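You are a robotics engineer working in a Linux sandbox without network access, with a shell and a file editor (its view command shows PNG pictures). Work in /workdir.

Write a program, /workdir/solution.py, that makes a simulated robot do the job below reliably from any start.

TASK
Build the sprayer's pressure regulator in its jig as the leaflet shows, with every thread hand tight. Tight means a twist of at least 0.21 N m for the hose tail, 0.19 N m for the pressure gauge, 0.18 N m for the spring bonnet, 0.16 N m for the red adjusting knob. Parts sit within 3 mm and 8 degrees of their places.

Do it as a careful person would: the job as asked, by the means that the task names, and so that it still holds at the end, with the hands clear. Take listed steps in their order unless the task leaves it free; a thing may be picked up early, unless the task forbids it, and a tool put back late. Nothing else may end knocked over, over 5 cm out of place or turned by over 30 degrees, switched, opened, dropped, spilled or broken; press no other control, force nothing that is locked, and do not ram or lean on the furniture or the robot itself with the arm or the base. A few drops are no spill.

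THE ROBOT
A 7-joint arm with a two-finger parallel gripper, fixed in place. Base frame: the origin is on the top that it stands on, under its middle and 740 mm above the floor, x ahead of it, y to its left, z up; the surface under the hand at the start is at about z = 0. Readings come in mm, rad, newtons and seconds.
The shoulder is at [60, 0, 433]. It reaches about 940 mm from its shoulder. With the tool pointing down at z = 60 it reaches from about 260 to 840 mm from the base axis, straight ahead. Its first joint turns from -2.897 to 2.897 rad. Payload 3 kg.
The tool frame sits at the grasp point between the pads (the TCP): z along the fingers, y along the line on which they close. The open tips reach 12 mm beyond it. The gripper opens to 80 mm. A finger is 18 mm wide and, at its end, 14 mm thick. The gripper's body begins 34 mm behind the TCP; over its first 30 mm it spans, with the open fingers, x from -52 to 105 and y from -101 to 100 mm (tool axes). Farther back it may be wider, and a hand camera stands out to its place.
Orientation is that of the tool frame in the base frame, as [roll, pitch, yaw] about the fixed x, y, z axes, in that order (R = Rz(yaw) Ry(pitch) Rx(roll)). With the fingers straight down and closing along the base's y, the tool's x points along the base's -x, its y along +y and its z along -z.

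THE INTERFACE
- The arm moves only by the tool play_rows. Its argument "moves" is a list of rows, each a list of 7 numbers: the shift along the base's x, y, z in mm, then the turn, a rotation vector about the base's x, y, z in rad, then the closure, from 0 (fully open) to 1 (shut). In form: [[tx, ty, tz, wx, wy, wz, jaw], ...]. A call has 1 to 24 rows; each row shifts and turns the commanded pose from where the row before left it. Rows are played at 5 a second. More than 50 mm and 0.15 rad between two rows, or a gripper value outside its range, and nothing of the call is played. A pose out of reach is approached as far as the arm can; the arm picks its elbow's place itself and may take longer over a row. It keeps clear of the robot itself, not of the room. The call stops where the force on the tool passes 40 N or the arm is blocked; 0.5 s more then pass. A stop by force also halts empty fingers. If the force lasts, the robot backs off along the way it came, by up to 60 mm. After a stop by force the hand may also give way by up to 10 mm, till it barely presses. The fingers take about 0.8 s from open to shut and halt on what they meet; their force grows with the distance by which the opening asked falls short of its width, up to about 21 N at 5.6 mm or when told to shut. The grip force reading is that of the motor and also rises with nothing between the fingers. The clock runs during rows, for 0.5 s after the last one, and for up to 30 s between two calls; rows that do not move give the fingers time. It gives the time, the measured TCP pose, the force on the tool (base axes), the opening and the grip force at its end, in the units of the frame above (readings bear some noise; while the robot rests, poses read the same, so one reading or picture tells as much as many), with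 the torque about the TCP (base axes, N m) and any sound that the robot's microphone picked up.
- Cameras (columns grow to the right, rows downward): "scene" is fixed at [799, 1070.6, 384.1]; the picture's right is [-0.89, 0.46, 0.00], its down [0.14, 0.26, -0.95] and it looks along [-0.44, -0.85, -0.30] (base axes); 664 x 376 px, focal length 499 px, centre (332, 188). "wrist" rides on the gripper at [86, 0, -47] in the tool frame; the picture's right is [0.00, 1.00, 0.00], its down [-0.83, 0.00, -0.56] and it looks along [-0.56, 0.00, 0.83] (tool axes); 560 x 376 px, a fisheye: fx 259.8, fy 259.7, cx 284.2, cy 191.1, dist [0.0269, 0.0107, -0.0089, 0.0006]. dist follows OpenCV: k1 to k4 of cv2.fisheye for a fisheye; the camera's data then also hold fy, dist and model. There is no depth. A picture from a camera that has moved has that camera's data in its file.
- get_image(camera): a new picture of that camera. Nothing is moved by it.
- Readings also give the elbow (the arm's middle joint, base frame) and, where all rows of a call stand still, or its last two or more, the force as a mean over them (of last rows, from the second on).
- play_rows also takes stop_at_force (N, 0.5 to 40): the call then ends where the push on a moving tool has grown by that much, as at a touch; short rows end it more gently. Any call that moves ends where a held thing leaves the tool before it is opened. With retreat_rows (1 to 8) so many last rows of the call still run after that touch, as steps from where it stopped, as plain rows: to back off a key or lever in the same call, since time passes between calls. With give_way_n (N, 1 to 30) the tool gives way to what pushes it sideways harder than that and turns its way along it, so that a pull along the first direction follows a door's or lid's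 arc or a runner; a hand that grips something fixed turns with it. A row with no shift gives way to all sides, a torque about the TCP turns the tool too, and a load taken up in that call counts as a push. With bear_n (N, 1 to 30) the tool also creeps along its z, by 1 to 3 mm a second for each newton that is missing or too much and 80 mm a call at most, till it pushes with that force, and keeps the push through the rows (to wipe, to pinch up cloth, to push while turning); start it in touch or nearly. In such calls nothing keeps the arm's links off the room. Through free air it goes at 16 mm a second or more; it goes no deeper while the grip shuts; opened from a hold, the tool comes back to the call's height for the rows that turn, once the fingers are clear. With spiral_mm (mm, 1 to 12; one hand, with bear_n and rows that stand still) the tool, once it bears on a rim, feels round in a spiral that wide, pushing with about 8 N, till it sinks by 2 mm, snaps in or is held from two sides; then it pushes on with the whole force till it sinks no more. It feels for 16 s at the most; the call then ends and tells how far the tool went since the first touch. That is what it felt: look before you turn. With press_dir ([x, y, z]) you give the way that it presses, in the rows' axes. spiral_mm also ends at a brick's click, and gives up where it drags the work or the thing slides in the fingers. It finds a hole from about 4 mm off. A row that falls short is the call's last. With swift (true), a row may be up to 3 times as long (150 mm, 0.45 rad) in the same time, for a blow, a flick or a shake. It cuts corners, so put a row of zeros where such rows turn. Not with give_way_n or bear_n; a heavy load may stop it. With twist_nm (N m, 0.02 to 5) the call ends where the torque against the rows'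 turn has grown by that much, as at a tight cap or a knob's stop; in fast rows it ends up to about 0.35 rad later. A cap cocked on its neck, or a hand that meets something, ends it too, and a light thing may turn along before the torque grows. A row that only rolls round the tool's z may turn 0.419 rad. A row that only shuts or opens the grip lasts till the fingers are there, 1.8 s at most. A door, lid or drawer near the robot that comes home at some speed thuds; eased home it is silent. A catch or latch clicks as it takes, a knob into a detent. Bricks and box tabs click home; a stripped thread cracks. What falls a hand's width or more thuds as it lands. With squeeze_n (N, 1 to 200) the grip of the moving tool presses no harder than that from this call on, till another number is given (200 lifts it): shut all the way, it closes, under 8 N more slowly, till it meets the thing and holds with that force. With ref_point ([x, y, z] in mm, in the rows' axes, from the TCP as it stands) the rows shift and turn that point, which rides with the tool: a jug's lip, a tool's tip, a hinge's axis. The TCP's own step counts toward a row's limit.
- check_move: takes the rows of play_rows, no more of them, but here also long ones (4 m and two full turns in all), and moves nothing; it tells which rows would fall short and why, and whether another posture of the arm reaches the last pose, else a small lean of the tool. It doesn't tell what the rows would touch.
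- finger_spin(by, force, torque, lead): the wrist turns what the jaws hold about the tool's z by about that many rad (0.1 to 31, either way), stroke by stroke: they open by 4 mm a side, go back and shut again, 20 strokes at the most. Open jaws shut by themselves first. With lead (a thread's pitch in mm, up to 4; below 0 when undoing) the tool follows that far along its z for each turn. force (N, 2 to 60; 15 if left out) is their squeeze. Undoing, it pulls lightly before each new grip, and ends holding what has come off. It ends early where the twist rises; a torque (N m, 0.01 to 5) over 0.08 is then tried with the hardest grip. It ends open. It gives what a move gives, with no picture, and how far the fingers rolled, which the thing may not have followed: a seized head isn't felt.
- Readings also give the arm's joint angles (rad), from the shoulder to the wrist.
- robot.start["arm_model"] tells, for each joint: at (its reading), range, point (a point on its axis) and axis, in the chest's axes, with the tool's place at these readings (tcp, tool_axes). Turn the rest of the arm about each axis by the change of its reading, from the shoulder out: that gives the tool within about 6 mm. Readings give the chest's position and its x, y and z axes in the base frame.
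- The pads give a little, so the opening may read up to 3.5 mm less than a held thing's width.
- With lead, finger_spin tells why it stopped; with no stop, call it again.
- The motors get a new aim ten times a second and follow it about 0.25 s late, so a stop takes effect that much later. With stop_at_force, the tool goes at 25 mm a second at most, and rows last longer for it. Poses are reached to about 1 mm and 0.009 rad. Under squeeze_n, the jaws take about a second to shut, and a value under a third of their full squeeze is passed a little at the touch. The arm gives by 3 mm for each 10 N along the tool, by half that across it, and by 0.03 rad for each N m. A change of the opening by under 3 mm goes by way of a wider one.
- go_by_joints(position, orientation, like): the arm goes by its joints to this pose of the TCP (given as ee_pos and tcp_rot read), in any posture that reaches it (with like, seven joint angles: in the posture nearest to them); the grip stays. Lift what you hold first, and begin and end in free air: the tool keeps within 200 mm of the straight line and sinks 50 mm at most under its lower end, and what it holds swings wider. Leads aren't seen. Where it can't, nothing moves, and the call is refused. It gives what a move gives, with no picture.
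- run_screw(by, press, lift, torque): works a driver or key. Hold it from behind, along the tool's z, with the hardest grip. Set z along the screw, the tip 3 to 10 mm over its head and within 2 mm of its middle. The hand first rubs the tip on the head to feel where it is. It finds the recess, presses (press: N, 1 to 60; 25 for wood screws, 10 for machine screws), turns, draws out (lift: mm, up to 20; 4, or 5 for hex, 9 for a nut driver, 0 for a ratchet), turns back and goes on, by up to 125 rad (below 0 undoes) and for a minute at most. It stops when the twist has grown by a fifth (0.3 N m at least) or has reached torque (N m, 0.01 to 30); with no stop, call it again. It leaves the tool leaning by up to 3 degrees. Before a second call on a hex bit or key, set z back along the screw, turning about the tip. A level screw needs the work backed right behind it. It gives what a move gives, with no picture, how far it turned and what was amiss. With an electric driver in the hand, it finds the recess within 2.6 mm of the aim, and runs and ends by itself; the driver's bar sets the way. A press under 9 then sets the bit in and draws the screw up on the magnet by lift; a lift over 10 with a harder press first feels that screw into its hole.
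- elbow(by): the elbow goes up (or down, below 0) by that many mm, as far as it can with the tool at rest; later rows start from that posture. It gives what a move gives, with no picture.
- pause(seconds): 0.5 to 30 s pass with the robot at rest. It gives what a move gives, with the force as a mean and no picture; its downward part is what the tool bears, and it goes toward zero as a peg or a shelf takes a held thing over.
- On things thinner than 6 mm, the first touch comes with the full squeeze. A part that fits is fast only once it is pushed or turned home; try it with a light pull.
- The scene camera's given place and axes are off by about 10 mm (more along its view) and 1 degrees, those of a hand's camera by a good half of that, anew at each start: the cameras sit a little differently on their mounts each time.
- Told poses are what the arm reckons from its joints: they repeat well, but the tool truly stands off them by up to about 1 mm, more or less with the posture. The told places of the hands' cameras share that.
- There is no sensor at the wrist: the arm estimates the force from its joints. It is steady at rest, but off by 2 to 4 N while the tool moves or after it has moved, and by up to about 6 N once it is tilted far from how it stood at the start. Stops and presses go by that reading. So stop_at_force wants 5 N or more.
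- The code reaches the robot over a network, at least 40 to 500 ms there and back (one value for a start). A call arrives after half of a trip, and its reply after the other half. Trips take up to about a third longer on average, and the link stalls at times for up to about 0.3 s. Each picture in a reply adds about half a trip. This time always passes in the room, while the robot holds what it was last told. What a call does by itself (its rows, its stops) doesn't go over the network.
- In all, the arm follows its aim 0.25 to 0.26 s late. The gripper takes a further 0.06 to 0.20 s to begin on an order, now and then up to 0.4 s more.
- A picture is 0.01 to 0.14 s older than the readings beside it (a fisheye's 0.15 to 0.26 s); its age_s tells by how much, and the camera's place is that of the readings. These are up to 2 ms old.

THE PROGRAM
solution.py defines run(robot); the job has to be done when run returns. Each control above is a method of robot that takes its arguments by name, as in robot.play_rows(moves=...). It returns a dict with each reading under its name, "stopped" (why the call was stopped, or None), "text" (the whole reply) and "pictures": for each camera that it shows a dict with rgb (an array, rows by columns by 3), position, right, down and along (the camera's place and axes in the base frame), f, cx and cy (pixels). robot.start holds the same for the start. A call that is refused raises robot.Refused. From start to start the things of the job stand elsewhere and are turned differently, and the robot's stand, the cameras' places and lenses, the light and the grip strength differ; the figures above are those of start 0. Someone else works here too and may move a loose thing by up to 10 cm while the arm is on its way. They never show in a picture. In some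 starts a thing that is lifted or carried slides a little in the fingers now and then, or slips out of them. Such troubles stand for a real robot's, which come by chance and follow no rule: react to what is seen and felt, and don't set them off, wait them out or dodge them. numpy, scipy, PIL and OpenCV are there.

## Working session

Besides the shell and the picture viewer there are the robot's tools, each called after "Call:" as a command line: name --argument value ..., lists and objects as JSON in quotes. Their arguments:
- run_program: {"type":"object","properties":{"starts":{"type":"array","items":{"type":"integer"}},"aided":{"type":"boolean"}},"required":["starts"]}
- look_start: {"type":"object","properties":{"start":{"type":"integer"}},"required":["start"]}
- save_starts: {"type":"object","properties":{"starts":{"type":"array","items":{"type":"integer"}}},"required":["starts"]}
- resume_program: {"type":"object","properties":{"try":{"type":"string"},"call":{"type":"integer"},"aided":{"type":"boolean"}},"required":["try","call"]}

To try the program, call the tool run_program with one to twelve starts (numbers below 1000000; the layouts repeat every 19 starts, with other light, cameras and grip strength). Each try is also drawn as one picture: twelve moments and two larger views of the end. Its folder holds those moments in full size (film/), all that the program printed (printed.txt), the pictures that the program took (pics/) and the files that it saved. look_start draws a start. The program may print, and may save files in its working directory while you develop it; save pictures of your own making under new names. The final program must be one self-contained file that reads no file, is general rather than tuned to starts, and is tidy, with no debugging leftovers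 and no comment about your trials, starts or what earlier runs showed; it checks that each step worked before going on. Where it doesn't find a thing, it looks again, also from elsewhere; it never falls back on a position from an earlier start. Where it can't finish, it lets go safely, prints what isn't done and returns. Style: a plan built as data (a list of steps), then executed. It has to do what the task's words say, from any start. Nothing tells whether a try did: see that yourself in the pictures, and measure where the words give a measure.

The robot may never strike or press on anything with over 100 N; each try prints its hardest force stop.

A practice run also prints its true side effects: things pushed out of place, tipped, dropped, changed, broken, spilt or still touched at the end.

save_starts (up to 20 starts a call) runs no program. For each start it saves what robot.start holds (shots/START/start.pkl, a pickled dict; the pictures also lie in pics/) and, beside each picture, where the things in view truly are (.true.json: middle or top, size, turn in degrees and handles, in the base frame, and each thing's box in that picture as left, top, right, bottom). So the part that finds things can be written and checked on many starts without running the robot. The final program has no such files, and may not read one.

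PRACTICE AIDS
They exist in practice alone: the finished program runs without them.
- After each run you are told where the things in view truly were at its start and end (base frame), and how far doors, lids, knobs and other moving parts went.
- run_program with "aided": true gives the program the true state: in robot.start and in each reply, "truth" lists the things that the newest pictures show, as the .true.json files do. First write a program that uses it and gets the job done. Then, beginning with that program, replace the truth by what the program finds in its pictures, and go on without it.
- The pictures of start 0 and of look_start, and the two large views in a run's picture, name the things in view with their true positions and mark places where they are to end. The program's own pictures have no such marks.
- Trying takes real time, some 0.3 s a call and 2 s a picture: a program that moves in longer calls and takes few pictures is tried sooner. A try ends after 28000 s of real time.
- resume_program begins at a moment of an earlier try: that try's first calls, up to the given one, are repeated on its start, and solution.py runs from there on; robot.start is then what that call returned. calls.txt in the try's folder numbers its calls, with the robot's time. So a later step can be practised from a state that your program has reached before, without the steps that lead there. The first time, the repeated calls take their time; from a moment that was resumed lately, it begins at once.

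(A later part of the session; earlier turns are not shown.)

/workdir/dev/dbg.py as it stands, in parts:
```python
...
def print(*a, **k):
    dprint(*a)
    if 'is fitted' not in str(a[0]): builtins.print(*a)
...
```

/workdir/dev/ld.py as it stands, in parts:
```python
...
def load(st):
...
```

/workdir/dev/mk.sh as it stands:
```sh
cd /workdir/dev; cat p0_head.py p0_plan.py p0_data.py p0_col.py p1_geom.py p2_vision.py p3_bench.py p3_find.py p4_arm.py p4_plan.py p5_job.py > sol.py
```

Call:
run_program --starts '[312,313,314,315,316,317,318,319]'

```text
start 312: the program ran to its end; ended at 1427 s after 507 calls; force stops 0; side effects: none; picture: runs/024_start312/film.png
truly, at the start (base frame, mm): steel seat ring middle [554.0, 124.0, 20.0], turned -153.0 degrees; white valve poppet middle [186.0, 377.0, 29.0], turned -157.0 degrees; blue valve spring middle [481.0, 316.0, 29.0], turned -133.0 degrees; spring button middle [421.0, 56.0, 8.0], turned -112.0 degrees; green outlet strainer middle [469.0, 353.0, 26.0], turned -62.0 degrees; hose tail middle [238.0, 54.0, 24.0], turned -102.0 degrees; pressure gauge middle [316.0, 368.0, 34.0], turned 70.0 degrees; spring bonnet middle [406.0, 359.0, 47.0], turned 103.0 degrees; red adjusting knob middle [685.0, 144.0, 33.0], turned 138.0 degrees; regulator body middle [450.0, 231.0, 39.0], turned 0.0 degrees; regulator board middle [450.0, 230.0, 16.0], turned 0.0 degrees; regulator leaflet middle [463.0, 514.0, 133.0], turned 1.0 degrees
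truly, at the end (base frame, mm): hose tail middle [388.0, 219.0, 72.0], turned 149.0 degrees; pressure gauge middle [512.0, 220.0, 63.0], turned 35.0 degrees; spring bonnet middle [450.0, 219.0, 85.0], turned 101.0 degrees; red adjusting knob middle [450.0, 219.0, 124.0], turned 179.0 degrees; regulator body middle [450.0, 231.0, 39.0], turned 0.0 degrees; regulator board middle [450.0, 230.0, 16.0], turned 0.0 degrees; regulator leaflet middle [463.0, 514.0, 133.0], turned 1.0 degrees
The pressure gauge is fitted.
The green outlet strainer is fitted.
Trying again, as the hose tail slipped out of the fingers.
The hose tail is fitted.
The steel seat ring is fitted.
The white valve poppet is fitted.
The blue valve spring is fitted.
The spring button is fitted.
The spring bonnet is fitted.
The red adjusting knob is fitted.

start 313: the program ran to its end; ended at 1258 s after 477 calls; force stops 0; side effects: none; picture: runs/024_start313/film.png
truly, at the start (base frame, mm): steel seat ring middle [526.0, -154.0, 20.0], turned -86.0 degrees; white valve poppet middle [431.0, -160.0, 29.0], turned -126.0 degrees; blue valve spring middle [308.0, -202.0, 29.0], turned -90.0 degrees; spring button middle [262.0, -279.0, 22.0], turned 100.0 degrees; green outlet strainer middle [226.0, -237.0, 26.0], turned 88.0 degrees; hose tail middle [359.0, -32.0, 38.0], turned -178.0 degrees; pressure gauge middle [311.0, -380.0, 20.0], turned -3.0 degrees; spring bonnet middle [437.0, -368.0, 47.0], turned -176.0 degrees; red adjusting knob middle [543.0, -337.0, 33.0], turned 171.0 degrees; regulator leaflet middle [572.0, 1.0, 133.0], turned -42.0 degrees; regulator body middle [411.0, -225.0, 39.0], turned -45.0 degrees; regulator board middle [410.0, -226.0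, 16.0], turned -45.0 degrees
truly, at the end (base frame, mm): hose tail middle [359.0, -190.0, 72.0], turned 137.0 degrees; pressure gauge middle [447.0, -277.0, 63.0], turned -34.0 degrees; spring bonnet middle [403.0, -233.0, 85.0], turned 170.0 degrees; red adjusting knob middle [403.0, -233.0, 124.0], turned 142.0 degrees; regulator body middle [411.0, -225.0, 39.0], turned -45.0 degrees; regulator board middle [410.0, -226.0, 16.0], turned -45.0 degrees; regulator leaflet middle [572.0, 1.0, 133.0], turned -42.0 degrees
The pressure gauge is fitted.
The green outlet strainer is fitted.
The hose tail is fitted.
The steel seat ring is fitted.
The white valve poppet is fitted.
The blue valve spring is fitted.
The spring button is fitted.
The spring bonnet is fitted.
The red adjusting knob is fitted.

start 314: the program ran to its end; ended at 1550 s after 637 calls; force stops 0; side effects: none; picture: runs/024_start314/film.png
truly, at the start (base frame, mm): steel seat ring middle [307.0, 171.0, 20.0], turned -103.0 degrees; white valve poppet middle [392.0, 134.0, 29.0], turned -171.0 degrees; blue valve spring middle [274.0, 388.0, 29.0], turned -91.0 degrees; spring button middle [283.0, 218.0, 22.0], turned -81.0 degrees; green outlet strainer middle [358.0, 399.0, 26.0], turned 140.0 degrees; hose tail middle [300.0, 454.0, 24.0], turned -180.0 degrees; pressure gauge middle [643.0, 182.0, 34.0], turned -166.0 degrees; spring bonnet middle [613.0, 410.0, 47.0], turned -10.0 degrees; red adjusting knob middle [513.0, 207.0, 33.0], turned -14.0 degrees; regulator leaflet middle [400.0, 560.0, 133.0], turned 0.0 degrees
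truly, at the end (base frame, mm): hose tail middle [338.0, 270.0, 72.0], turned -151.0 degrees; pressure gauge middle [462.0, 270.0, 63.0], turned -135.0 degrees; spring bonnet middle [400.0, 270.0, 85.0], turned -20.0 degrees; red adjusting knob middle [400.0, 270.0, 124.0], turned -70.0 degrees; regulator body middle [400.0, 281.0, 39.0], turned 0.0 degrees; regulator board middle [400.0, 280.0, 16.0], turned 0.0 degrees; regulator leaflet middle [400.0, 560.0, 133.0], turned 0.0 degrees
The pressure gauge is fitted.
The green outlet strainer is fitted.
The hose tail is fitted.
Trying again, as the steel seat ring slipped out of the fingers.
The steel seat ring is fitted.
The white valve poppet is fitted.
The blue valve spring is fitted.
The spring button is fitted.
The spring bonnet is fitted.
The red adjusting knob is fitted.

start 315: the program ran to its end; ended at 2191 s after 1133 calls; force stops 1, the hardest at 44 N; side effects: reg body was pushed out of place; picture: runs/024_start315/film.png
truly, at the start (base frame, mm): steel seat ring middle [356.0, 765.0, 20.0], turned 116.0 degrees; white valve poppet middle [369.0, 707.0, 29.0], turned 53.0 degrees; blue valve spring middle [65.0, 547.0, 15.0], turned 103.0 degrees; spring button middle [67.0, 704.0, 8.0], turned 62.0 degrees; green outlet strainer middle [305.0, 567.0, 26.0], turned 65.0 degrees; hose tail middle [179.0, 768.0, 38.0], turned -125.0 degrees; pressure gauge middle [141.0, 511.0, 34.0], turned -132.0 degrees; spring bonnet middle [300.0, 282.0, 47.0], turned 99.0 degrees; red adjusting knob middle [316.0, 501.0, 33.0], turned 145.0 degrees; regulator body middle [231.0, 550.0, 39.0], turned -90.0 degrees; regulator board middle [230.0, 550.0, 16.0], turned -90.0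 degrees; regulator leaflet middle [510.0, 510.0, 133.0], turned -89.0 degrees
truly, at the end (base frame, mm): steel seat ring middle [356.0, 765.0, 20.0], turned 116.0 degrees; white valve poppet middle [369.0, 707.0, 29.0], turned 53.0 degrees; blue valve spring middle [65.0, 547.0, 15.0], turned 103.0 degrees; spring button middle [67.0, 704.0, 8.0], turned 62.0 degrees; hose tail middle [86.0, 503.0, 78.0], turned 5.0 degrees; pressure gauge middle [207.0, 532.0, 75.0], turned 39.0 degrees; spring bonnet middle [300.0, 282.0, 47.0], turned 99.0 degrees; red adjusting knob middle [316.0, 501.0, 33.0], turned 145.0 degrees; regulator body middle [147.0, 529.0, 45.0], turned 14.0 degrees; regulator board middle [230.0, 550.0, 16.0], turned -90.0 degrees; regulator leaflet middle [510.0, 510.0, 133.0], turned -89.0 degrees
The pressure gauge is fitted.
The green outlet strainer is fitted.
Trying again, as the hose tail did not go in.
Trying again, as the green outlet strainer is nowhere to be seen.
Trying again, as the green outlet strainer is nowhere to be seen.
Trying again, as the green outlet strainer is nowhere to be seen.
Trying again, as the green outlet strainer is nowhere to be seen.
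Trying again, as the green outlet strainer is nowhere to be seen.
Trying again, as the green outlet strainer is nowhere to be seen.
Trying again, as the green outlet strainer is nowhere to be seen.
Trying again, as the green outlet strainer is nowhere to be seen.
Trying again, as the green outlet strainer is nowhere to be seen.
Stopped, as the green outlet strainer is nowhere to be seen. Not fitted: green outlet strainer, hose tail, steel seat ring, white valve poppet, blue valve spring, spring button, spring bonnet, red adjusting knob.

start 316: the program ran to its end; ended at 1391 s after 444 calls; force stops 0; side effects: none; picture: runs/024_start316/film.png
truly, at the start (base frame, mm): steel seat ring middle [491.0, 293.0, 20.0], turned -150.0 degrees; white valve poppet middle [334.0, 299.0, 29.0], turned 178.0 degrees; blue valve spring middle [560.0, 327.0, 29.0], turned -123.0 degrees; spring button middle [366.0, 34.0, 22.0], turned 113.0 degrees; green outlet strainer middle [274.0, 114.0, 26.0], turned 38.0 degrees; hose tail middle [324.0, 41.0, 38.0], turned 96.0 degrees; pressure gauge middle [640.0, 191.0, 34.0], turned 56.0 degrees; spring bonnet middle [509.0, 98.0, 47.0], turned 9.0 degrees; red adjusting knob middle [496.0, 21.0, 19.0], turned -30.0 degrees; regulator body middle [500.0, 181.0, 39.0], turned 0.0 degrees; regulator board middle [500.0, 180.0, 16.0], turned 0.0 degrees
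truly, at the end (base frame, mm): hose tail middle [438.0, 170.0, 72.0], turned 101.0 degrees; pressure gauge middle [562.0, 169.0, 63.0], turned 77.0 degrees; spring bonnet middle [500.0, 170.0, 85.0], turned -47.0 degrees; red adjusting knob middle [500.0, 170.0, 124.0], turned 4.0 degrees; regulator body middle [500.0, 181.0, 39.0], turned 0.0 degrees; regulator board middle [500.0, 180.0, 16.0], turned 0.0 degrees; regulator leaflet middle [497.0, 458.0, 133.0], turned 0.0 degrees
The pressure gauge is fitted.
The green outlet strainer is fitted.
The hose tail is fitted.
The steel seat ring is fitted.
The white valve poppet is fitted.
The blue valve spring is fitted.
The spring button is fitted.
The spring bonnet is fitted.
The red adjusting knob is fitted.

start 317: the program ran to its end; ended at 1586 s after 560 calls; force stops 0; side effects: none; picture: runs/024_start317/film.png
truly, at the start (base frame, mm): steel seat ring middle [352.0, 437.0, 10.0], turned 0.0 degrees; white valve poppet middle [394.0, 446.0, 9.0], turned 1.0 degrees; blue valve spring middle [420.0, 110.0, 15.0], turned 19.0 degrees; spring button middle [457.0, 421.0, 22.0], turned -88.0 degrees; green outlet strainer middle [426.0, 161.0, 26.0], turned 123.0 degrees; hose tail middle [551.0, 411.0, 38.0], turned 178.0 degrees; pressure gauge middle [272.0, 340.0, 34.0], turned -142.0 degrees; spring bonnet middle [735.0, 200.0, 47.0], turned 165.0 degrees; red adjusting knob middle [493.0, 377.0, 33.0], turned 13.0 degrees
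truly, at the end (base frame, mm): hose tail middle [388.0, 269.0, 72.0], turned 138.0 degrees; pressure gauge middle [512.0, 270.0, 63.0], turned -93.0 degrees; spring bonnet middle [450.0, 270.0, 85.0], turned -163.0 degrees; red adjusting knob middle [450.0, 270.0, 124.0], turned 4.0 degrees; regulator body middle [450.0, 281.0, 39.0], turned 0.0 degrees; regulator board middle [450.0, 280.0, 16.0], turned 0.0 degrees; regulator leaflet middle [450.0, 560.0, 133.0], turned 0.0 degrees
The pressure gauge is fitted.
The green outlet strainer is fitted.
The hose tail is fitted.
The steel seat ring is fitted.
The white valve poppet is fitted.
The blue valve spring is fitted.
The spring button is fitted.
The spring bonnet is fitted.
The red adjusting knob is fitted.

start 318: the program ran to its end; ended at 1351 s after 486 calls; force stops 0; side effects: none; picture: runs/024_start318/film.png
truly, at the start (base frame, mm): steel seat ring middle [315.0, 211.0, 20.0], turned 51.0 degrees; white valve poppet middle [516.0, 514.0, 15.0], turned 115.0 degrees; blue valve spring middle [360.0, 343.0, 15.0], turned 24.0 degrees; spring button middle [505.0, 329.0, 22.0], turned -142.0 degrees; green outlet strainer middle [559.0, 370.0, 26.0], turned 125.0 degrees; hose tail middle [568.0, 481.0, 38.0], turned -74.0 degrees; pressure gauge middle [644.0, 212.0, 34.0], turned -79.0 degrees; spring bonnet middle [480.0, 408.0, 47.0], turned 22.0 degrees; red adjusting knob middle [308.0, 279.0, 19.0], turned 38.0 degrees; regulator body middle [482.0, 225.0, 39.0], turned -135.0 degrees; regulator leaflet middle [692.0, 41.0, 133.0], turned -136.0 degrees; regulator board middle [481.0, 226.0, 16.0], turned -135.0 degrees
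truly, at the end (base frame, mm): hose tail middle [517.0, 277.0, 72.0], turned -138.0 degrees; pressure gauge middle [430.0, 189.0, 63.0], turned 94.0 degrees; spring bonnet middle [474.0, 233.0, 85.0], turned 79.0 degrees; red adjusting knob middle [474.0, 233.0, 124.0], turned 63.0 degrees; regulator body middle [482.0, 225.0, 39.0], turned -135.0 degrees; regulator board middle [481.0, 226.0, 16.0], turned -135.0 degrees; regulator leaflet middle [692.0, 41.0, 133.0], turned -136.0 degrees
The pressure gauge is fitted.
The green outlet strainer is fitted.
The hose tail is fitted.
The steel seat ring is fitted.
The white valve poppet is fitted.
The blue valve spring is fitted.
The spring button is fitted.
The spring bonnet is fitted.
The red adjusting knob is fitted.

start 319: the program ran to its end; ended at 1226 s after 453 calls; force stops 0; side effects: none; picture: runs/024_start319/film.png
truly, at the start (base frame, mm): steel seat ring middle [579.0, 73.0, 20.0], turned -10.0 degrees; white valve poppet middle [620.0, 430.0, 29.0], turned -74.0 degrees; blue valve spring middle [406.0, 239.0, 15.0], turned 2.0 degrees; spring button middle [564.0, 401.0, 8.0], turned -59.0 degrees; green outlet strainer middle [688.0, 426.0, 26.0], turned 74.0 degrees; hose tail middle [770.0, 327.0, 38.0], turned 27.0 degrees; pressure gauge middle [727.0, 240.0, 34.0], turned 48.0 degrees; spring bonnet middle [499.0, 344.0, 33.0], turned 145.0 degrees; red adjusting knob middle [296.0, 28.0, 33.0], turned -91.0 degrees; regulator body middle [552.0, 155.0, 39.0], turned -135.0 degrees; regulator board middle [552.0, 155.0, 16.0], turned -135.0 degrees
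truly, at the end (base frame, mm): hose tail middle [588.0, 206.0, 72.0], turned -167.0 degrees; pressure gauge middle [501.0, 118.0, 63.0], turned 64.0 degrees; spring bonnet middle [544.0, 162.0, 85.0], turned 163.0 degrees; red adjusting knob middle [544.0, 162.0, 124.0], turned 137.0 degrees; regulator body middle [552.0, 154.0, 39.0], turned -135.0 degrees; regulator board middle [552.0, 155.0, 16.0], turned -135.0 degrees; regulator leaflet middle [799.0, 15.0, 133.0], turned -136.0 degrees
The pressure gauge is fitted.
The green outlet strainer is fitted.
The hose tail is fitted.
The steel seat ring is fitted.
The white valve poppet is fitted.
The blue valve spring is fitted.
The spring button is fitted.
The spring bonnet is fitted.
The red adjusting knob is fitted.
```

View /workdir/runs/024_start315/film.png

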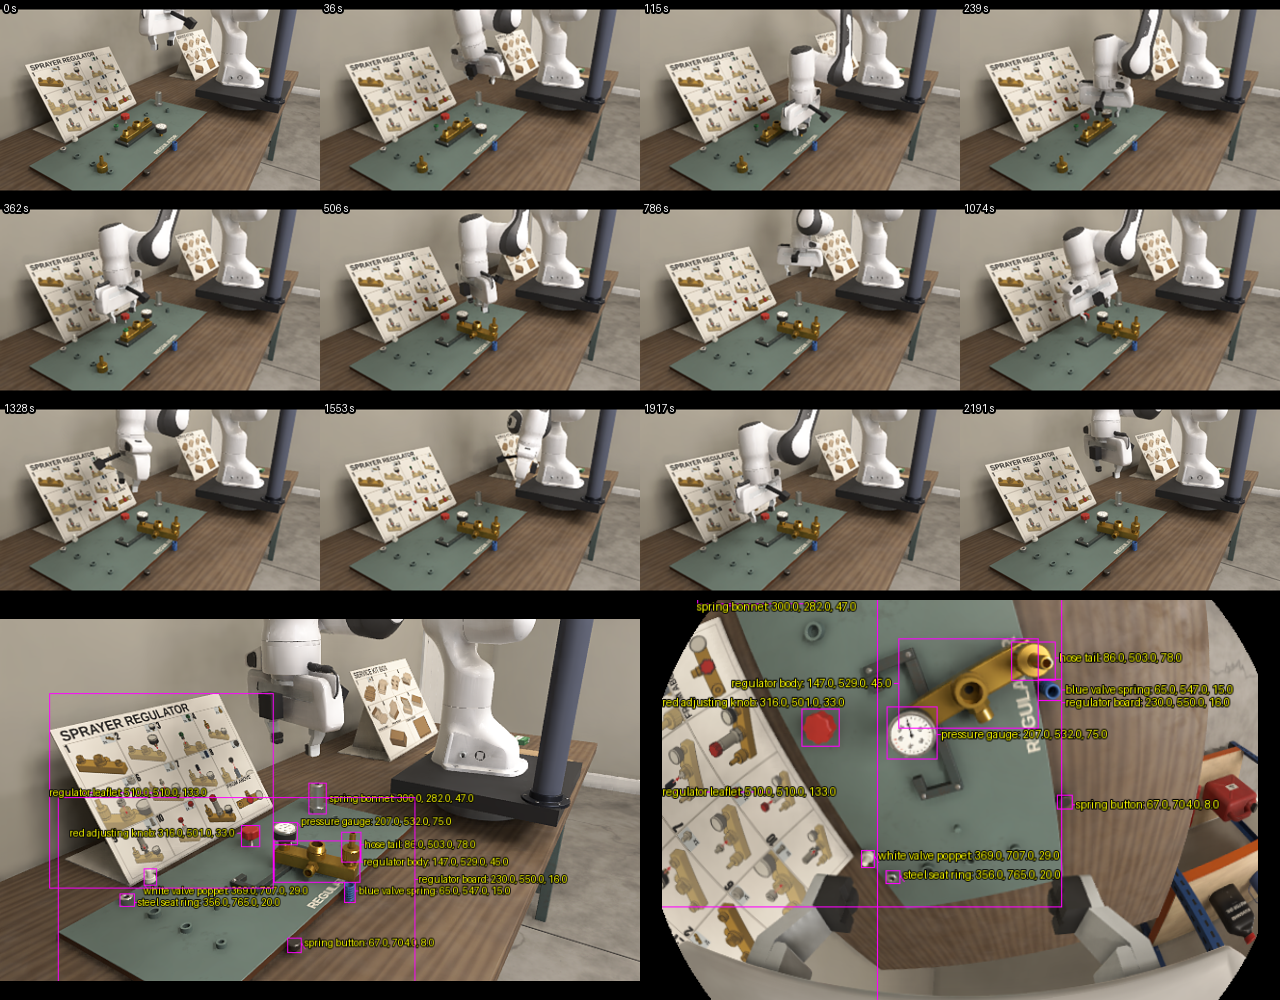

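```bash
cd /workdir/runs/024_start315; sed -n 120,260p calls.txt | awk '{printf "%s | ", $0} NR%5==0{print ""}'; echo; ls pics | grep png | head -70 | tr '\n' ' '; cat ../../dev/p4_arm.py
```

```text
120 362.5 s go_by_joints | 121 363.6 s play_rows | 122 364.0 s get_image | 123 367.8 s go_by_joints | 124 368.9 s play_rows | 
125 369.3 s get_image | 126 373.4 s go_by_joints | 127 374.5 s play_rows | 128 374.9 s get_image | 129 379.4 s go_by_joints | 
130 380.5 s play_rows | 131 380.9 s get_image | 132 385.1 s go_by_joints | 133 386.1 s play_rows | 134 386.5 s get_image | 
135 390.5 s go_by_joints | 136 391.6 s play_rows | 137 392.0 s get_image | 138 394.7 s go_by_joints | 139 395.8 s play_rows | 
140 396.2 s get_image | 141 398.5 s play_rows | 142 401.4 s play_rows | 143 402.5 s play_rows | 144 403.6 s play_rows | 
145 404.7 s play_rows | 146 406.5 s play_rows | 147 408.4 s play_rows | 148 411.7 s go_by_joints | 149 412.8 s play_rows | 
150 413.2 s get_image | 151 414.6 s play_rows | 152 420.4 s play_rows | 153 422.9 s play_rows | 154 429.5 s play_rows | 
155 431.4 s play_rows | 156 431.9 s get_image | 157 433.2 s play_rows | 158 434.3 s play_rows | 159 435.4 s play_rows | 
160 440.3 s play_rows | 161 442.7 s play_rows | 162 450.5 s play_rows | 163 452.4 s play_rows | 164 454.1 s play_rows | 
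165 456.0 s go_by_joints | 166 457.4 s go_by_joints | 167 458.8 s play_rows | 168 460.7 s play_rows | 169 462.6 s play_rows | 
170 464.5 s play_rows | 171 467.3 s go_by_joints | 172 468.4 s play_rows | 173 468.8 s get_image | 174 472.6 s go_by_joints | 
175 473.6 s play_rows | 176 474.1 s get_image | 177 478.2 s go_by_joints | 178 479.3 s play_rows | 179 479.7 s get_image | 
180 482.7 s go_by_joints | 181 483.8 s play_rows | 182 484.3 s get_image | 183 488.5 s go_by_joints | 184 489.6 s play_rows | 
185 490.0 s get_image | 186 493.8 s go_by_joints | 187 494.9 s play_rows | 188 495.3 s get_image | 189 501.8 s go_by_joints | 
190 502.9 s play_rows | 191 503.3 s get_image | 192 505.9 s go_by_joints | 193 508.1 s go_by_joints | 194 509.2 s play_rows | 
195 509.6 s get_image | 196 513.2 s go_by_joints | 197 514.3 s play_rows | 198 514.7 s get_image | 199 517.7 s go_by_joints | 
200 518.8 s play_rows | 201 519.2 s get_image | 202 523.3 s go_by_joints | 203 524.5 s play_rows | 204 524.9 s get_image | 
205 528.5 s go_by_joints | 206 529.7 s play_rows | 207 530.1 s get_image | 208 533.1 s go_by_joints | 209 534.2 s play_rows | 
210 534.6 s get_image | 211 536.9 s go_by_joints | 212 538.0 s play_rows | 213 538.4 s get_image | 214 541.9 s go_by_joints | 
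215 543.0 s play_rows | 216 543.5 s get_image | 217 546.5 s go_by_joints | 218 547.6 s play_rows | 219 548.0 s get_image | 
220 551.1 s go_by_joints | 221 552.2 s play_rows | 222 552.6 s get_image | 223 555.8 s go_by_joints | 224 556.9 s play_rows | 
225 557.3 s get_image | 226 559.8 s go_by_joints | 227 560.9 s play_rows | 228 561.3 s get_image | 229 564.1 s go_by_joints | 
230 565.2 s play_rows | 231 565.6 s get_image | 232 568.8 s go_by_joints | 233 569.9 s play_rows | 234 570.3 s get_image | 
235 573.5 s go_by_joints | 236 574.5 s play_rows | 237 575.0 s get_image | 238 578.2 s go_by_joints | 239 579.2 s play_rows | 
240 579.6 s get_image | 241 589.2 s go_by_joints | 242 590.2 s play_rows | 243 590.6 s get_image | 244 595.3 s go_by_joints | 
245 596.4 s play_rows | 246 596.8 s get_image | 247 599.3 s go_by_joints | 248 600.4 s play_rows | 249 600.8 s get_image | 
250 603.5 s go_by_joints | 251 604.6 s play_rows | 252 605.0 s get_image | 253 607.7 s go_by_joints | 254 608.8 s play_rows | 
255 609.2 s get_image | 256 611.8 s go_by_joints | 257 612.9 s play_rows | 258 613.3 s get_image | 259 616.0 s go_by_joints | 
260 617.1 s play_rows | 
000_scene.png 000_wrist.png 003_wrist.png 007_wrist.png 011_wrist.png 015_wrist.png 018_wrist.png 022_wrist.png 026_wrist.png 030_wrist.png 034_wrist.png 037_wrist.png 041_wrist.png 045_wrist.png 049_wrist.png 053_wrist.png 057_wrist.png 073_wrist.png 085_wrist.png 088_wrist.png 092_wrist.png 1001_wrist.png 1004_wrist.png 1007_wrist.png 1010_wrist.png 1013_wrist.png 1016_wrist.png 1019_wrist.png 1022_wrist.png 1025_wrist.png 1028_wrist.png 1031_wrist.png 1034_wrist.png 1038_wrist.png 1041_wrist.png 1044_wrist.png 1047_wrist.png 1050_wrist.png 1053_wrist.png 1056_wrist.png 1059_wrist.png 1062_wrist.png 1065_wrist.png 1068_wrist.png 1071_wrist.png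 1074_wrist.png 1077_wrist.png 1080_wrist.png 1083_wrist.png 1086_wrist.png 1089_wrist.png 1092_wrist.png 1096_wrist.png 1099_wrist.png 109_wrist.png 1102_wrist.png 1105_wrist.png 1108_wrist.png 1111_wrist.png 1114_wrist.png 1117_wrist.png 1120_wrist.png 1123_wrist.png 1126_wrist.png 1129_wrist.png 112_wrist.png 1132_wrist.png 1135_wrist.png 1138_wrist.png 1141_wrist.png 

# ---------------------------------------------------------------- the arm

class Kinematics:
    """The arm's geometry, used to choose postures and to foresee the way of a joint move."""

    def __init__(self, start):
        model, chest = start["arm_model"], np.array(start["chest position"])
        self.at = np.array(model["at"])
        self.low, self.high = np.array(model["range"]).T
        self.points, self.axes = np.array(model["point"]) + chest, np.array(model["axis"])
        self.tool = Pose(model["tcp"] + chest, Rot.from_matrix(np.array(model["tool_axes"]).T).as_matrix())

    def forward(self, joints):
        """The tool's pose, and the joints' points and axes."""
        rot, shift, points, axes = np.eye(3), np.zeros(3), [], []
        for point, axis, turn in zip(self.points, self.axes, rotm(self.axes * (joints - self.at)[:, None])):
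            points.append(rot @ point + shift)
            axes.append(rot @ axis)
            rot = rot @ turn
            shift = points[-1] - rot @ point
        return Pose(shift, rot) @ self.tool, np.array(points), np.array(axes)

    def solve(self, tool, seed, ease=0.0):
        """Joint angles for a pose, near the seed and eased toward an upright elbow, or None."""
        joints = np.array(seed, float)
        for i in range(45):
            now, points, axes = self.forward(joints)
            miss, settling = now.step_to(tool) / [400, 400, 400, 1, 1, 1], ease and i < 25
            if not settling and np.abs(miss).max() < 1e-3:
                return joints
            jacobian = np.r_[np.cross(axes, now.pos - points).T / 400, axes.T]
            inverse = jacobian.T @ np.linalg.inv(jacobian @ jacobian.T + 1e-3 * np.eye(6))
            step = inverse @ miss
            if settling:
                inward = np.clip(joints, self.low + 0.3, self.high - 0.3) - joints
                pull = 4 * inward - joints * [0, 0, 2, 0, 0.5, 0, 0]
                step += ease * (pull - inverse @ jacobian @ pull)
            joints = np.clip(joints + step / max(1, 2.5 * np.abs(step).max()), self.low + 0.05, self.high - 0.05)
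        return None

    def posture(self, tool):
        """An easy posture for a pose, or None."""
        swing = bearing(tool.pos - SHOULDER)
        roll = (swing - bearing(tool.rot[:, 1]) + 1.75 * np.pi) % (2 * np.pi) - 1.25 * np.pi
        return self.solve(tool, [swing, 0.4, 0, 2.2, 0, 0.5, roll], ease=0.3)

    def raised(self, joints, height):
        """A posture like this one with the tool higher up."""
        higher = self.solve(self.forward(joints)[0].moved(height * UP), joints)
        return joints - np.eye(7)[1] * height / 450 if higher is None else higher


class Arm:
    """Moves the robot and keeps its latest readings."""

    def __init__(self, robot):
        self.robot, self.closure = robot, 0.0
        self.read(robot.start)

    def read(self, reply):
        self.pose = Pose(reply["ee_pos"], Rot.from_euler("xyz", reply["tcp_rot"]).as_matrix())
        self.joints, self.width = np.array(reply["joint angles"]), reply["width"]
        self.stopped, self.text = reply.get("stopped"), reply.get("text", "")

    def play(self, steps, **options):
        rows = [[*map(float, step), self.closure] for step in steps]
        for first in range(0, len(rows), 24):
            self.read(self.robot.play_rows(moves=rows[first:first + 24], **options))
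            if self.stopped:
                return

    def rest(self, rows=1, **options):
        self.play(np.zeros((rows, 6)), **options)

    def open_to(self, opening):
        self.closure = float(np.clip(1 - opening / 80, 0, 1))
        self.rest(3)

    def line(self, goal, pace, **options):
        """Goes straight to a pose, by at most the pace in each row."""
        step = self.pose.step_to(goal)
        count = int(np.ceil(max(np.linalg.norm(step[:3]) / pace, np.linalg.norm(step[3:]) / 0.1, 1)))
        self.play([step / count] * count, **options)

    def settle(self, goal):
        """Takes out what a move has left of its error."""
        for _ in range(3):
            if np.linalg.norm(self.pose.step_to(goal) * [1, 1, 1, 30, 30, 30]) < 0.4:
                return
            self.line(goal, 10)
            if self.stopped:
                return

    def swing(self, goal, joints):
        orientation = Rot.from_matrix(goal.rot).as_euler("xyz")
        self.read(self.robot.go_by_joints(position=goal.pos.tolist(), orientation=orientation.tolist(),
                                          like=joints.tolist()))

    def spin(self, angle, torque):
        """Turns what is between the fingers; tells whether the twist rose to the torque."""
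        lead = float(np.sign(angle)) * THREAD_PITCH
        self.read(self.robot.finger_spin(by=float(angle), force=20, torque=float(torque), lead=lead))
        self.closure = float(np.clip(1 - self.width / 80, 0, 1))
        return "rose to the torque" in self.text
```

```bash
cd /workdir/runs/024_start315; ls pics | grep -E '^1[3-8][0-9]_wrist.png' | tr '\n' ' '; python - <<'E'
import cv2,numpy as np,glob,json
fs=[f for f in sorted(glob.glob('pics/1[3-8][0-9]_wrist.png'))]
for f in fs:
    j=json.load(open(f[:-4]+'.json')); print(f,np.round(j['position'],1))
E
cat ../../dev/dbg.py; cat ../../dev/mkd.sh; grep -n "def fit_in_hand" -A28 ../../dev/p2_vision.py
```

```text
140_wrist.png 148_wrist.png 151_wrist.png 154_wrist.png 157_wrist.png 161_wrist.png 164_wrist.png 167_wrist.png 178_wrist.png 185_wrist.png pics/140_wrist.png [188.5 530.6 166.9]
pics/148_wrist.png [143.4 610.1 176.5]
pics/151_wrist.png [250.7 543.7 176.3]
pics/154_wrist.png [266.2 669.6 176.4]
pics/157_wrist.png [218.7 829.3 164.4]
pics/161_wrist.png [215.4 705.7 163.9]
pics/164_wrist.png [103.7 758.6 164.1]
pics/167_wrist.png [ 91.2 768.1 125.6]
pics/178_wrist.png [211.4 525.4 163.7]
pics/185_wrist.png [210.3 524.4 162.9]


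# ---- debugging hooks
import pickle, time, traceback, builtins
np.set_printoptions(precision=2, suppress=True, linewidth=200)
LOG = []; TRUTH = {}; JOB = []
def dprint(*a, **k):
    with open('dbg.txt', 'a') as f: builtins.print(*a, file=f)
def print(*a, **k):
    dprint(*a)
    if 'is fitted' not in str(a[0]): builtins.print(*a)
_SKIP = ('time_s','ee_pos','tcp_rot','wrist_force','wrist_torque','width','gripper_force','joint angles','elbow','chest position','chest axes',"joints allow a turn about the tool's z of",'mean force')
class Spy:
    def __init__(s, r): s.r = r; s.start = r.start; s.Refused = r.Refused; s.n = s.t = s.g = 0
    def __getattr__(s, name):
        def call(**kw):
            s.n += 1
            try: o = getattr(s.r, name)(**kw)
            except s.Refused as e: dprint('   #%d %s REFUSED %s' % (s.n, name, e)); raise
            for t in o.get('truth') or []: TRUTH[t['name']] = t
            if 'ee_pos' in o:
                s.g = max(s.g, o['gripper_force'])
                s.t = o['time_s']; extra = [l[:130] for l in o['text'].split('\n') if l.split(':')[0] not in _SKIP and not l.startswith('stops so far')]
                if name == 'go_by_joints':
                    d = np.abs(np.subtract(o['joint angles'], kw['like'])).max()
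                    if d > .12: extra.append('POSTURE off %.2f' % d)
                if extra: dprint('   #%d %s t=%.0f' % (s.n, name, s.t), o['ee_pos'], 'F', o['wrist_force'], 'w', o['width'], ' | '.join(extra))
            return o
        return call
def terr(b, name, pose):
    t = TRUTH.get(name); c = pose(b.shapes[name].middle)
    return 'at %s tilt %.0f' % (b.board.local(c).round(1), np.degrees(pose.tilt)) + (' (err %s true tilt %d)' % ((c - t['centre']).round(1), t['tilt']) if t else '')
def hook(cls, name, after):
    f = getattr(cls, name)
    def g(self, *a, **k):
        t0 = time.time(); r = f(self, *a, **k); m = after(self, r, *a)
        if m: dprint('#%d t=%.0f v%d %s %s [%.0fs]' % (JOB[0].robot.n, JOB[0].robot.t, len(LOG), name, m, time.time() - t0))
        return r
    setattr(cls, name, g)
def pp(p): return p and (p.pos, p.rot)
def _snap(self):
    pic = self.robot.get_image(camera="wrist")["pictures"]["wrist"]; b = self.bench; self.before = self.held
    e = dict(pic=pic, p=self.arm.pose.pos, R=self.arm.pose.rot, w=self.arm.width, q=self.arm.joints, n=self.robot.n, truth=dict(TRUTH), holding=self.holding, held=pp(self.held), parts={n: pp(p) for n, p in b.parts.items()}, fitted=list(b.fitted), board=pp(b.board), leaflet=b.leaflet, mount=(pp(self.mount.error), self.mount.bias))
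    LOG.append(1); pickle.dump(e, open('log.pkl', 'ab'))
    return View(pic, self.mount, self.arm.pose, self.arm.width)
Job.snap = _snap
_ln = lambda p: np.degrees(np.arcsin(p.rot[2, 0]))
def _bad(s, n, p): return n not in TRUTH or np.linalg.norm(p(s.bench.shapes[n].middle) - TRUTH[n]['centre']) > 2 or p.tilt > .1
hook(Job, 'survey', lambda s, r: 'done' + ''.join('\n    %s %s' % (n, terr(s.bench, n, p)) for n, p in s.bench.parts.items() if _bad(s, n, p)))
hook(Bench, 'measure_board', lambda s, r, v: '%.2f %s' % (r, s.board.pos))
hook(Bench, 'identify', lambda s, r, n, p, v: any(f.name == 'confirm' for f in traceback.extract_stack()[-5:]) and '%s %.2f %s' % (n, r.rating, terr(s, n, r.pose)))
hook(Bench, 'rate', lambda s, r, n, p, v, slack: RATES.append(r.rating))
RATES = []
hook(Planner, 'next_transfer', lambda s, t, step: RATES.clear() or '%s%s tilt %.0f>%.0f lean %.0f>%.0f w %.0f/%.0f%s tcp %s to %s' % (t.part, '' if t.step else '*', np.degrees(t.start.tilt), np.degrees(t.goal.tilt), _ln(t.start @ t.grip.tool), _ln(t.goal @ t.grip.tool), t.grip.width, t.grip.opening, ' ROUGH' * bool(t.grip.play), t.grip.tool.pos.round(), s.bench.board.local(t.goal.pos).round()))
hook(Job, 'last_look', lambda s, r, t: '%.2f rolled %.1f%s' % (max(RATES), np.linalg.norm(r.pos - t.start.pos), RATES.clear() or ''))
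hook(Job, 'follow_slide', lambda s, r: RATES.clear() or 'w %.1f %s %s' % (s.arm.width, 'SLID %s' % (s.before.step_to(s.held) * [1, 1, 1, 57, 57, 57]).round(1) if np.abs(s.before.step_to(s.held)).max() > .01 else '', terr(s.bench, s.holding, s.arm.pose @ s.held)))
hook(Job, 'insert', lambda s, r, step, goal: 'foot %s' % s.bench.board.local(s.arm.pose(s.held.pos)).round(1))
def _insp(s, r, step, h):
    m = '%s %.2f %s (want %s) %s' % (step.part, max(RATES), r, h, terr(s.bench, step.part, s.bench.parts[step.part])); RATES.clear(); return m
hook(Job, 'inspect', _insp)
_init = Job.__init__
def _i(self, robot): JOB.append(self); _init(self, robot)
Job.__init__ = _i
_run = run
def run(robot):
    t0 = time.time(); spy = Spy(robot)
    try: _run(spy)
    except Exception: print(traceback.format_exc())
    print('END fitted %d real %.0f cpu %.0f sim %.0f pics %d grip %.0f' % (len(JOB[0].bench.fitted), time.time() - t0, time.process_time(), spy.t, len(LOG), spy.g))
cd /workdir/dev; sh mk.sh; cat sol.py dbg.py $1 > ../solution.py
243:def fit_in_hand(shape, pose, view):
244-    """The pose of a held part: the given one, unless the picture clearly shows that it has slid."""
245-    def hidden(points, eye):
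246-        way = view.tool.local(points + np.geomspace(1, 30, 8)[:, None, None] * unit(eye - points))
247-        return np.min([box_distance(way, *box).min(0) for box in finger_boxes(view.opening + 1.5)], axis=0) < 0
248-
249-    def shift(fit):
250-        return fit[0](shape.middle) - pose(shape.middle)
251-
252-    view.usable = np.pad(np.ones_like(view.usable[2:-2, 2:-2]), 2)
253-    x, y, z = view.tool.rot.T
254-    slack = np.array([np.r_[x, 0, 0, 0], np.r_[0.4 * y, 0, 0, 0], np.r_[z, 0, 0, 0], np.r_[0, 0, 0, 0.03 * y]])
255-    across = unit(np.cross(pose(shape.middle) - view.pose.pos, y))
256-    stays = fit_edges(shape, pose, [view], slack * [[0.3], [1], [0.3], [0.5]], (1.5, 1, 0.8), hidden)
257-    slid = max((fit_edges(shape, pose.moved(k * across), [view], slack, hidden=hidden) for k in range(-10, 11, 2)),
258-               key=lambda fit: fit[1] - 0.01 * np.linalg.norm(shift(fit)))
259-    if slid[1] < stays[1] + 0.08 or abs(shift(slid) @ across) < 1.3:
260-        return pose
261-    return fit_edges(shape, slid[0], [view], 2 * slack, hidden=hidden)[0]
262-
263-
264-def colour_match(shape, pose, views, shifts=np.zeros((1, 3)), hidden=None):
265-    """For each shift of the pose: the evidence (log odds times area) and the area that it rests on."""
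266-    evidence, area = np.zeros(len(shifts)), np.full(len(shifts), 1e-6)
267-    for view in views:
268-        points, areas, materials = shape.seen_skin(pose.local(view.pose.pos))
269-        points = pose(points)
270-        if hidden:
271-            areas = areas * ~hidden(points, view.pose.pos)
```

```bash
cd /workdir/runs/024_start315; python - <<'E'
import cv2,numpy as np,glob
def c(f): 
    im=cv2.imread('pics/%s_wrist.png'%f)[::-1,::-1]; return cv2.resize(im[20:220,176:376],None,fx=3,fy=3,interpolation=cv2.INTER_CUBIC)
cv2.imwrite('/tmp/a.png',np.vstack([np.hstack([c(154),c(167)]),np.hstack([c(178),c(185)])]))
E
cd /workdir/dev; cat > /tmp/probe.py <<'E'
def run(robot):
    print(robot.start['text'])
    for t in robot.start.get('truth') or []:
        if 'tail' in t['name'] or 'body' in t['name']: print(t)
    o=robot.get_image(camera='wrist')
    for t in o.get('truth') or []:
        if 'tail' in t['name'] or 'body' in t['name']: print(t)
E
cp /tmp/probe.py ../solution.py
```

```text
(no output)
```

View /tmp/a.png

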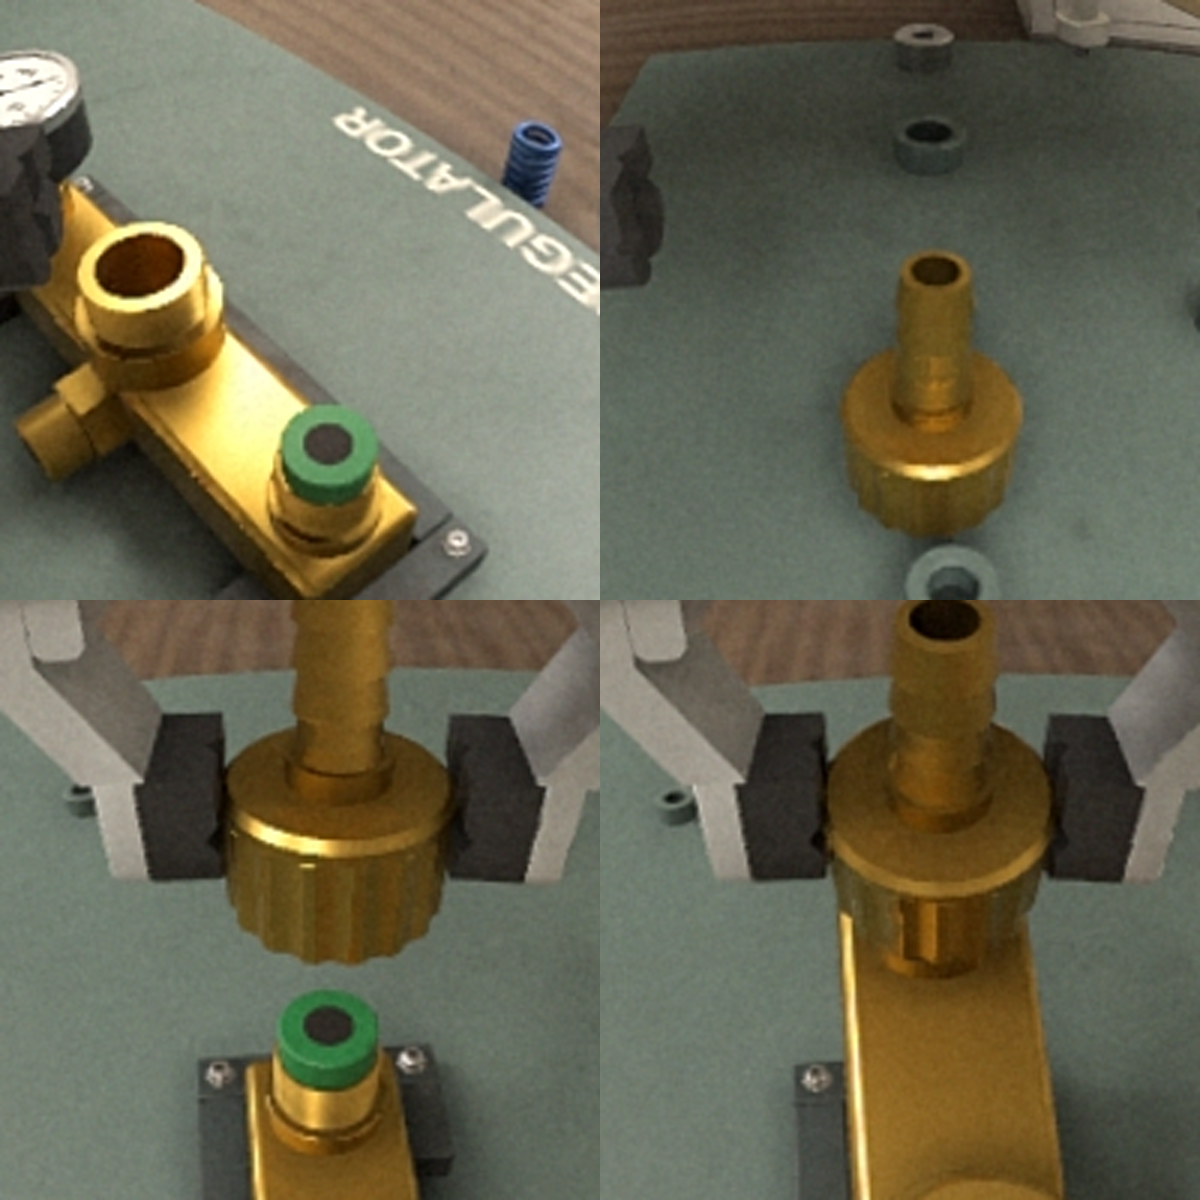

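Call:
resume_program --try "024_start315" --call 152 --aided true

```text
start 315: the program ran to its end; ended at 421 s after 1 calls; force stops 0; side effects: reg tail is still touched; picture: runs/025_start315/film.png
truly, at the start (base frame, mm): steel seat ring middle [356.0, 765.0, 20.0], turned 116.0 degrees; white valve poppet middle [369.0, 707.0, 29.0], turned 53.0 degrees; blue valve spring middle [65.0, 547.0, 15.0], turned 103.0 degrees; spring button middle [67.0, 704.0, 8.0], turned 62.0 degrees; green outlet strainer middle [305.0, 567.0, 26.0], turned 65.0 degrees; hose tail middle [179.0, 768.0, 38.0], turned -125.0 degrees; pressure gauge middle [141.0, 511.0, 34.0], turned -132.0 degrees; spring bonnet middle [300.0, 282.0, 47.0], turned 99.0 degrees; red adjusting knob middle [316.0, 501.0, 33.0], turned 145.0 degrees; regulator body middle [231.0, 550.0, 39.0], turned -90.0 degrees; regulator board middle [230.0, 550.0, 16.0], turned -90.0 degrees; regulator leaflet middle [510.0, 510.0, 133.0], turned -89.0 degrees
truly, at the end (base frame, mm): steel seat ring middle [356.0, 765.0, 20.0], turned 116.0 degrees; white valve poppet middle [369.0, 707.0, 29.0], turned 53.0 degrees; blue valve spring middle [65.0, 547.0, 15.0], turned 103.0 degrees; spring button middle [67.0, 704.0, 8.0], turned 62.0 degrees; hose tail middle [219.0, 612.0, 77.0], turned -45.0 degrees; pressure gauge middle [220.0, 488.0, 63.0], turned -64.0 degrees; spring bonnet middle [300.0, 282.0, 47.0], turned 99.0 degrees; red adjusting knob middle [316.0, 501.0, 33.0], turned 145.0 degrees; regulator body middle [231.0, 550.0, 39.0], turned -90.0 degrees; regulator board middle [230.0, 550.0, 16.0], turned -90.0 degrees; regulator leaflet middle [510.0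, 510.0, 133.0], turned -89.0 degrees
time_s: 420.4
ee_pos: [218.6, 610.5, 72.3]
tcp_rot: [3.14, 0.003, -1.65]
wrist_force: [-0.3, 0.6, 1.6]
wrist_torque: [-0.13, 0.02, 0.14]
width: 30.0
gripper_force: 44.5
joint angles: [1.304, 0.845, 0.012, 1.815, -0.014, 0.48, -0.166]
elbow: [136.0, 281.3, 581.2]
joints allow a turn about the tool's z of: [2.793, -4.014]
chest position: [0.0, -0.1, 432.8]
chest axes: [[1.0, 0.0, 0.0], [0.0, 1.0, 0.0], [0.0, 0.0, 1.0]]
stopped in row 24: the force on the tool changed by as much as was asked; the commanded pose now lies on the row's line, as far along as the tool got
{'name': 'hose tail', 'centre': [219.0, 612.0, 77.0], 'size': [31.0, 31.0, 48.0], 'yaw': -44.0, 'tilt': 0, 'foot_top_z': [53.0, 101.0]}
{'name': 'regulator body', 'centre': [231.0, 550.0, 39.0], 'size': [152.0, 58.0, 50.0], 'yaw': -90.0, 'tilt': 0, 'foot_top_z': [14.0, 64.0]}
{'name': 'hose tail', 'centre': [219.0, 612.0, 77.0], 'size': [31.0, 31.0, 48.0], 'yaw': -44.0, 'tilt': 0, 'foot_top_z': [53.0, 101.0]}
{'name': 'regulator body', 'centre': [231.0, 550.0, 39.0], 'size': [152.0, 58.0, 50.0], 'yaw': -90.0, 'tilt': 0, 'foot_top_z': [14.0, 64.0]}
```

```bash
cd /workdir/dev; cat > ../solution.py <<'E'
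import pickle
def show(o):
    print(o.get('ee_pos'),o.get('tcp_rot'),'F',o.get('wrist_force'),o.get('mean force'),'T',o.get('wrist_torque'),o.get('width'),o.get('stopped'),[(t['name'][:5],t['centre'],t['tilt']) for t in o.get('truth') or [] if 'tail' in t['name'] or 'body' in t['name']])
def run(robot):
    show(robot.start); o=robot.get_image(camera='wrist'); show(o)
    pickle.dump((robot.start['ee_pos'],robot.start['tcp_rot'],robot.start['width'],o['pictures']),open('h.pkl','wb'))
    p=robot.start['ee_pos']
    show(robot.play_rows(moves=[[218.6-p[0],611.5-p[1],0,0,0,0,1]]))
    show(robot.play_rows(moves=[[0,0,-2,0,0,0,1]]*24,stop_at_force=6))
    show(robot.play_rows(moves=[[0,0,0,0,0,0,1]]*3))
    for i in range(6):
        show(robot.play_rows(moves=[[0,0,1.5,0,0,0,1]]+[[0,0,0,0,0,0,1]]*3))
    show(robot.get_image(camera='wrist'))
    show(robot.play_rows(moves=[[0,0,-1.5,0,0,0,1]]*6))
    show(robot.play_rows(moves=[[0,0,1,0,0,0,1]]*9,stop_at_force=5))
    show(robot.get_image(camera='wrist'))
E
```

```text
(no output)
```

Call:
resume_program --try "024_start315" --call 149 --aided true

```text
start 315: the program ran to its end; ended at 438 s after 14 calls; force stops 0; side effects: reg tail is still touched; picture: runs/026_start315/film.png
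truly, at the start (base frame, mm): steel seat ring middle [356.0, 765.0, 20.0], turned 116.0 degrees; white valve poppet middle [369.0, 707.0, 29.0], turned 53.0 degrees; blue valve spring middle [65.0, 547.0, 15.0], turned 103.0 degrees; spring button middle [67.0, 704.0, 8.0], turned 62.0 degrees; green outlet strainer middle [305.0, 567.0, 26.0], turned 65.0 degrees; hose tail middle [179.0, 768.0, 38.0], turned -125.0 degrees; pressure gauge middle [141.0, 511.0, 34.0], turned -132.0 degrees; spring bonnet middle [300.0, 282.0, 47.0], turned 99.0 degrees; red adjusting knob middle [316.0, 501.0, 33.0], turned 145.0 degrees; regulator body middle [231.0, 550.0, 39.0], turned -90.0 degrees; regulator board middle [230.0, 550.0, 16.0], turned -90.0 degrees; regulator leaflet middle [510.0, 510.0, 133.0], turned -89.0 degrees
truly, at the end (base frame, mm): steel seat ring middle [356.0, 765.0, 20.0], turned 116.0 degrees; white valve poppet middle [369.0, 707.0, 29.0], turned 53.0 degrees; blue valve spring middle [65.0, 547.0, 15.0], turned 103.0 degrees; spring button middle [67.0, 704.0, 8.0], turned 62.0 degrees; green outlet strainer middle [219.0, 612.0, 54.0], turned 136.0 degrees; hose tail middle [219.0, 613.0, 90.0], turned -44.0 degrees; pressure gauge middle [220.0, 488.0, 63.0], turned -64.0 degrees; spring bonnet middle [300.0, 282.0, 47.0], turned 99.0 degrees; red adjusting knob middle [316.0, 501.0, 33.0], turned 145.0 degrees; regulator body middle [231.0, 550.0, 39.0], turned -90.0 degrees; regulator board middle [230.0, 550.0, 16.0], turned -90.0 degrees; regulator leaflet middle [510.0, 510.0, 133.0], turned -89.0 degrees
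one None T None None None [('hose ', [220.0, 611.0, 120.0], 0), ('regul', [231.0, 550.0, 39.0], 0)]
[218.3, 611.5, 115.0] [3.14, 0.003, -1.65] F [0.1, -1.4, -0.5] None T [0.15, -0.04, 0.04] 30.0 None [('hose ', [219.0, 612.0, 120.0], 0), ('regul', [231.0, 550.0, 39.0], 0)]
[218.6, 611.2, 75.1] [3.14, 0.003, -1.651] F [-0.3, 0.1, 0.2] None T [-0.09, -0.04, 0.12] 30.0 stopped in row 22: the force on the tool changed by as much as was asked; the commanded pose now lies on the row's line, as far along as the tool got [('hose ', [219.0, 612.0, 80.0], 0), ('regul', [231.0, 550.0, 39.0], 0)]
[218.6, 611.2, 75.1] [3.14, 0.003, -1.651] F [-0.1, -0.5, -0.3] [-0.36, -0.26, -0.24] T [-0.08, -0.01, 0.11] 30.0 None [('hose ', [219.0, 612.0, 80.0], 0), ('regul', [231.0, 550.0, 39.0], 0)]
[218.3, 611.9, 77.1] [3.14, 0.003, -1.651] F [-0.6, 0.0, -0.3] [-0.83, 0.1, -0.33] T [-0.06, -0.1, -0.01] 30.0 None [('hose ', [219.0, 613.0, 82.0], 0), ('regul', [231.0, 550.0, 39.0], 0)]
[218.4, 611.9, 78.9] [3.14, 0.003, -1.651] F [-0.4, -0.4, -0.9] [-0.59, -0.31, -0.88] T [-0.03, -0.08, -0.03] 30.0 None [('hose ', [219.0, 613.0, 84.0], 0), ('regul', [231.0, 550.0, 39.0], 0)]
[218.5, 611.8, 79.9] [3.14, 0.003, -1.651] F [-0.1, 0.3, -0.6] [-0.18, 0.1, -0.66] T [-0.12, -0.07, -0.07] 30.0 None [('hose ', [219.0, 613.0, 85.0], 0), ('regul', [231.0, 550.0, 39.0], 0)]
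[218.6, 611.7, 81.7] [3.14, 0.003, -1.651] F [0.0, -0.9, -0.2] [-0.05, -0.71, -0.26] T [0.01, -0.06, -0.05] 30.0 None [('hose ', [219.0, 613.0, 87.0], 0), ('regul', [231.0, 550.0, 39.0], 0)]
[218.5, 611.9, 83.4] [3.14, 0.003, -1.651] F [-0.9, 0.9, -0.6] [-1.26, 0.36, -0.7] T [-0.13, -0.22, -0.05] 30.0 None [('hose ', [219.0, 613.0, 88.0], 0), ('regul', [231.0, 550.0, 39.0], 0)]
[218.4, 611.8, 84.4] [3.14, 0.003, -1.651] F [-1.2, 0.2, -1.4] [-0.88, 0.08, -1.17] T [-0.08, -0.27, -0.04] 30.0 None [('hose ', [219.0, 613.0, 89.0], 0), ('regul', [231.0, 550.0, 39.0], 0)]
None None F None None T None None None [('hose ', [219.0, 613.0, 89.0], 0), ('regul', [231.0, 550.0, 39.0], 0)]
[218.4, 611.6, 75.9] [3.14, 0.003, -1.651] F [0.3, -0.5, -0.2] None T [0.07, -0.08, 0.14] 30.0 None [('hose ', [219.0, 613.0, 81.0], 0), ('regul', [231.0, 550.0, 39.0], 0)]
[218.6, 611.6, 84.4] [3.14, 0.003, -1.651] F [-0.8, 0.2, -1.0] None T [-0.09, -0.08, -0.11] 30.0 None [('hose ', [219.0, 613.0, 90.0], 0), ('regul', [231.0, 550.0, 39.0], 0)]
None None F None None T None None None [('hose ', [219.0, 613.0, 90.0], 0), ('regul', [231.0, 550.0, 39.0], 0)]
```

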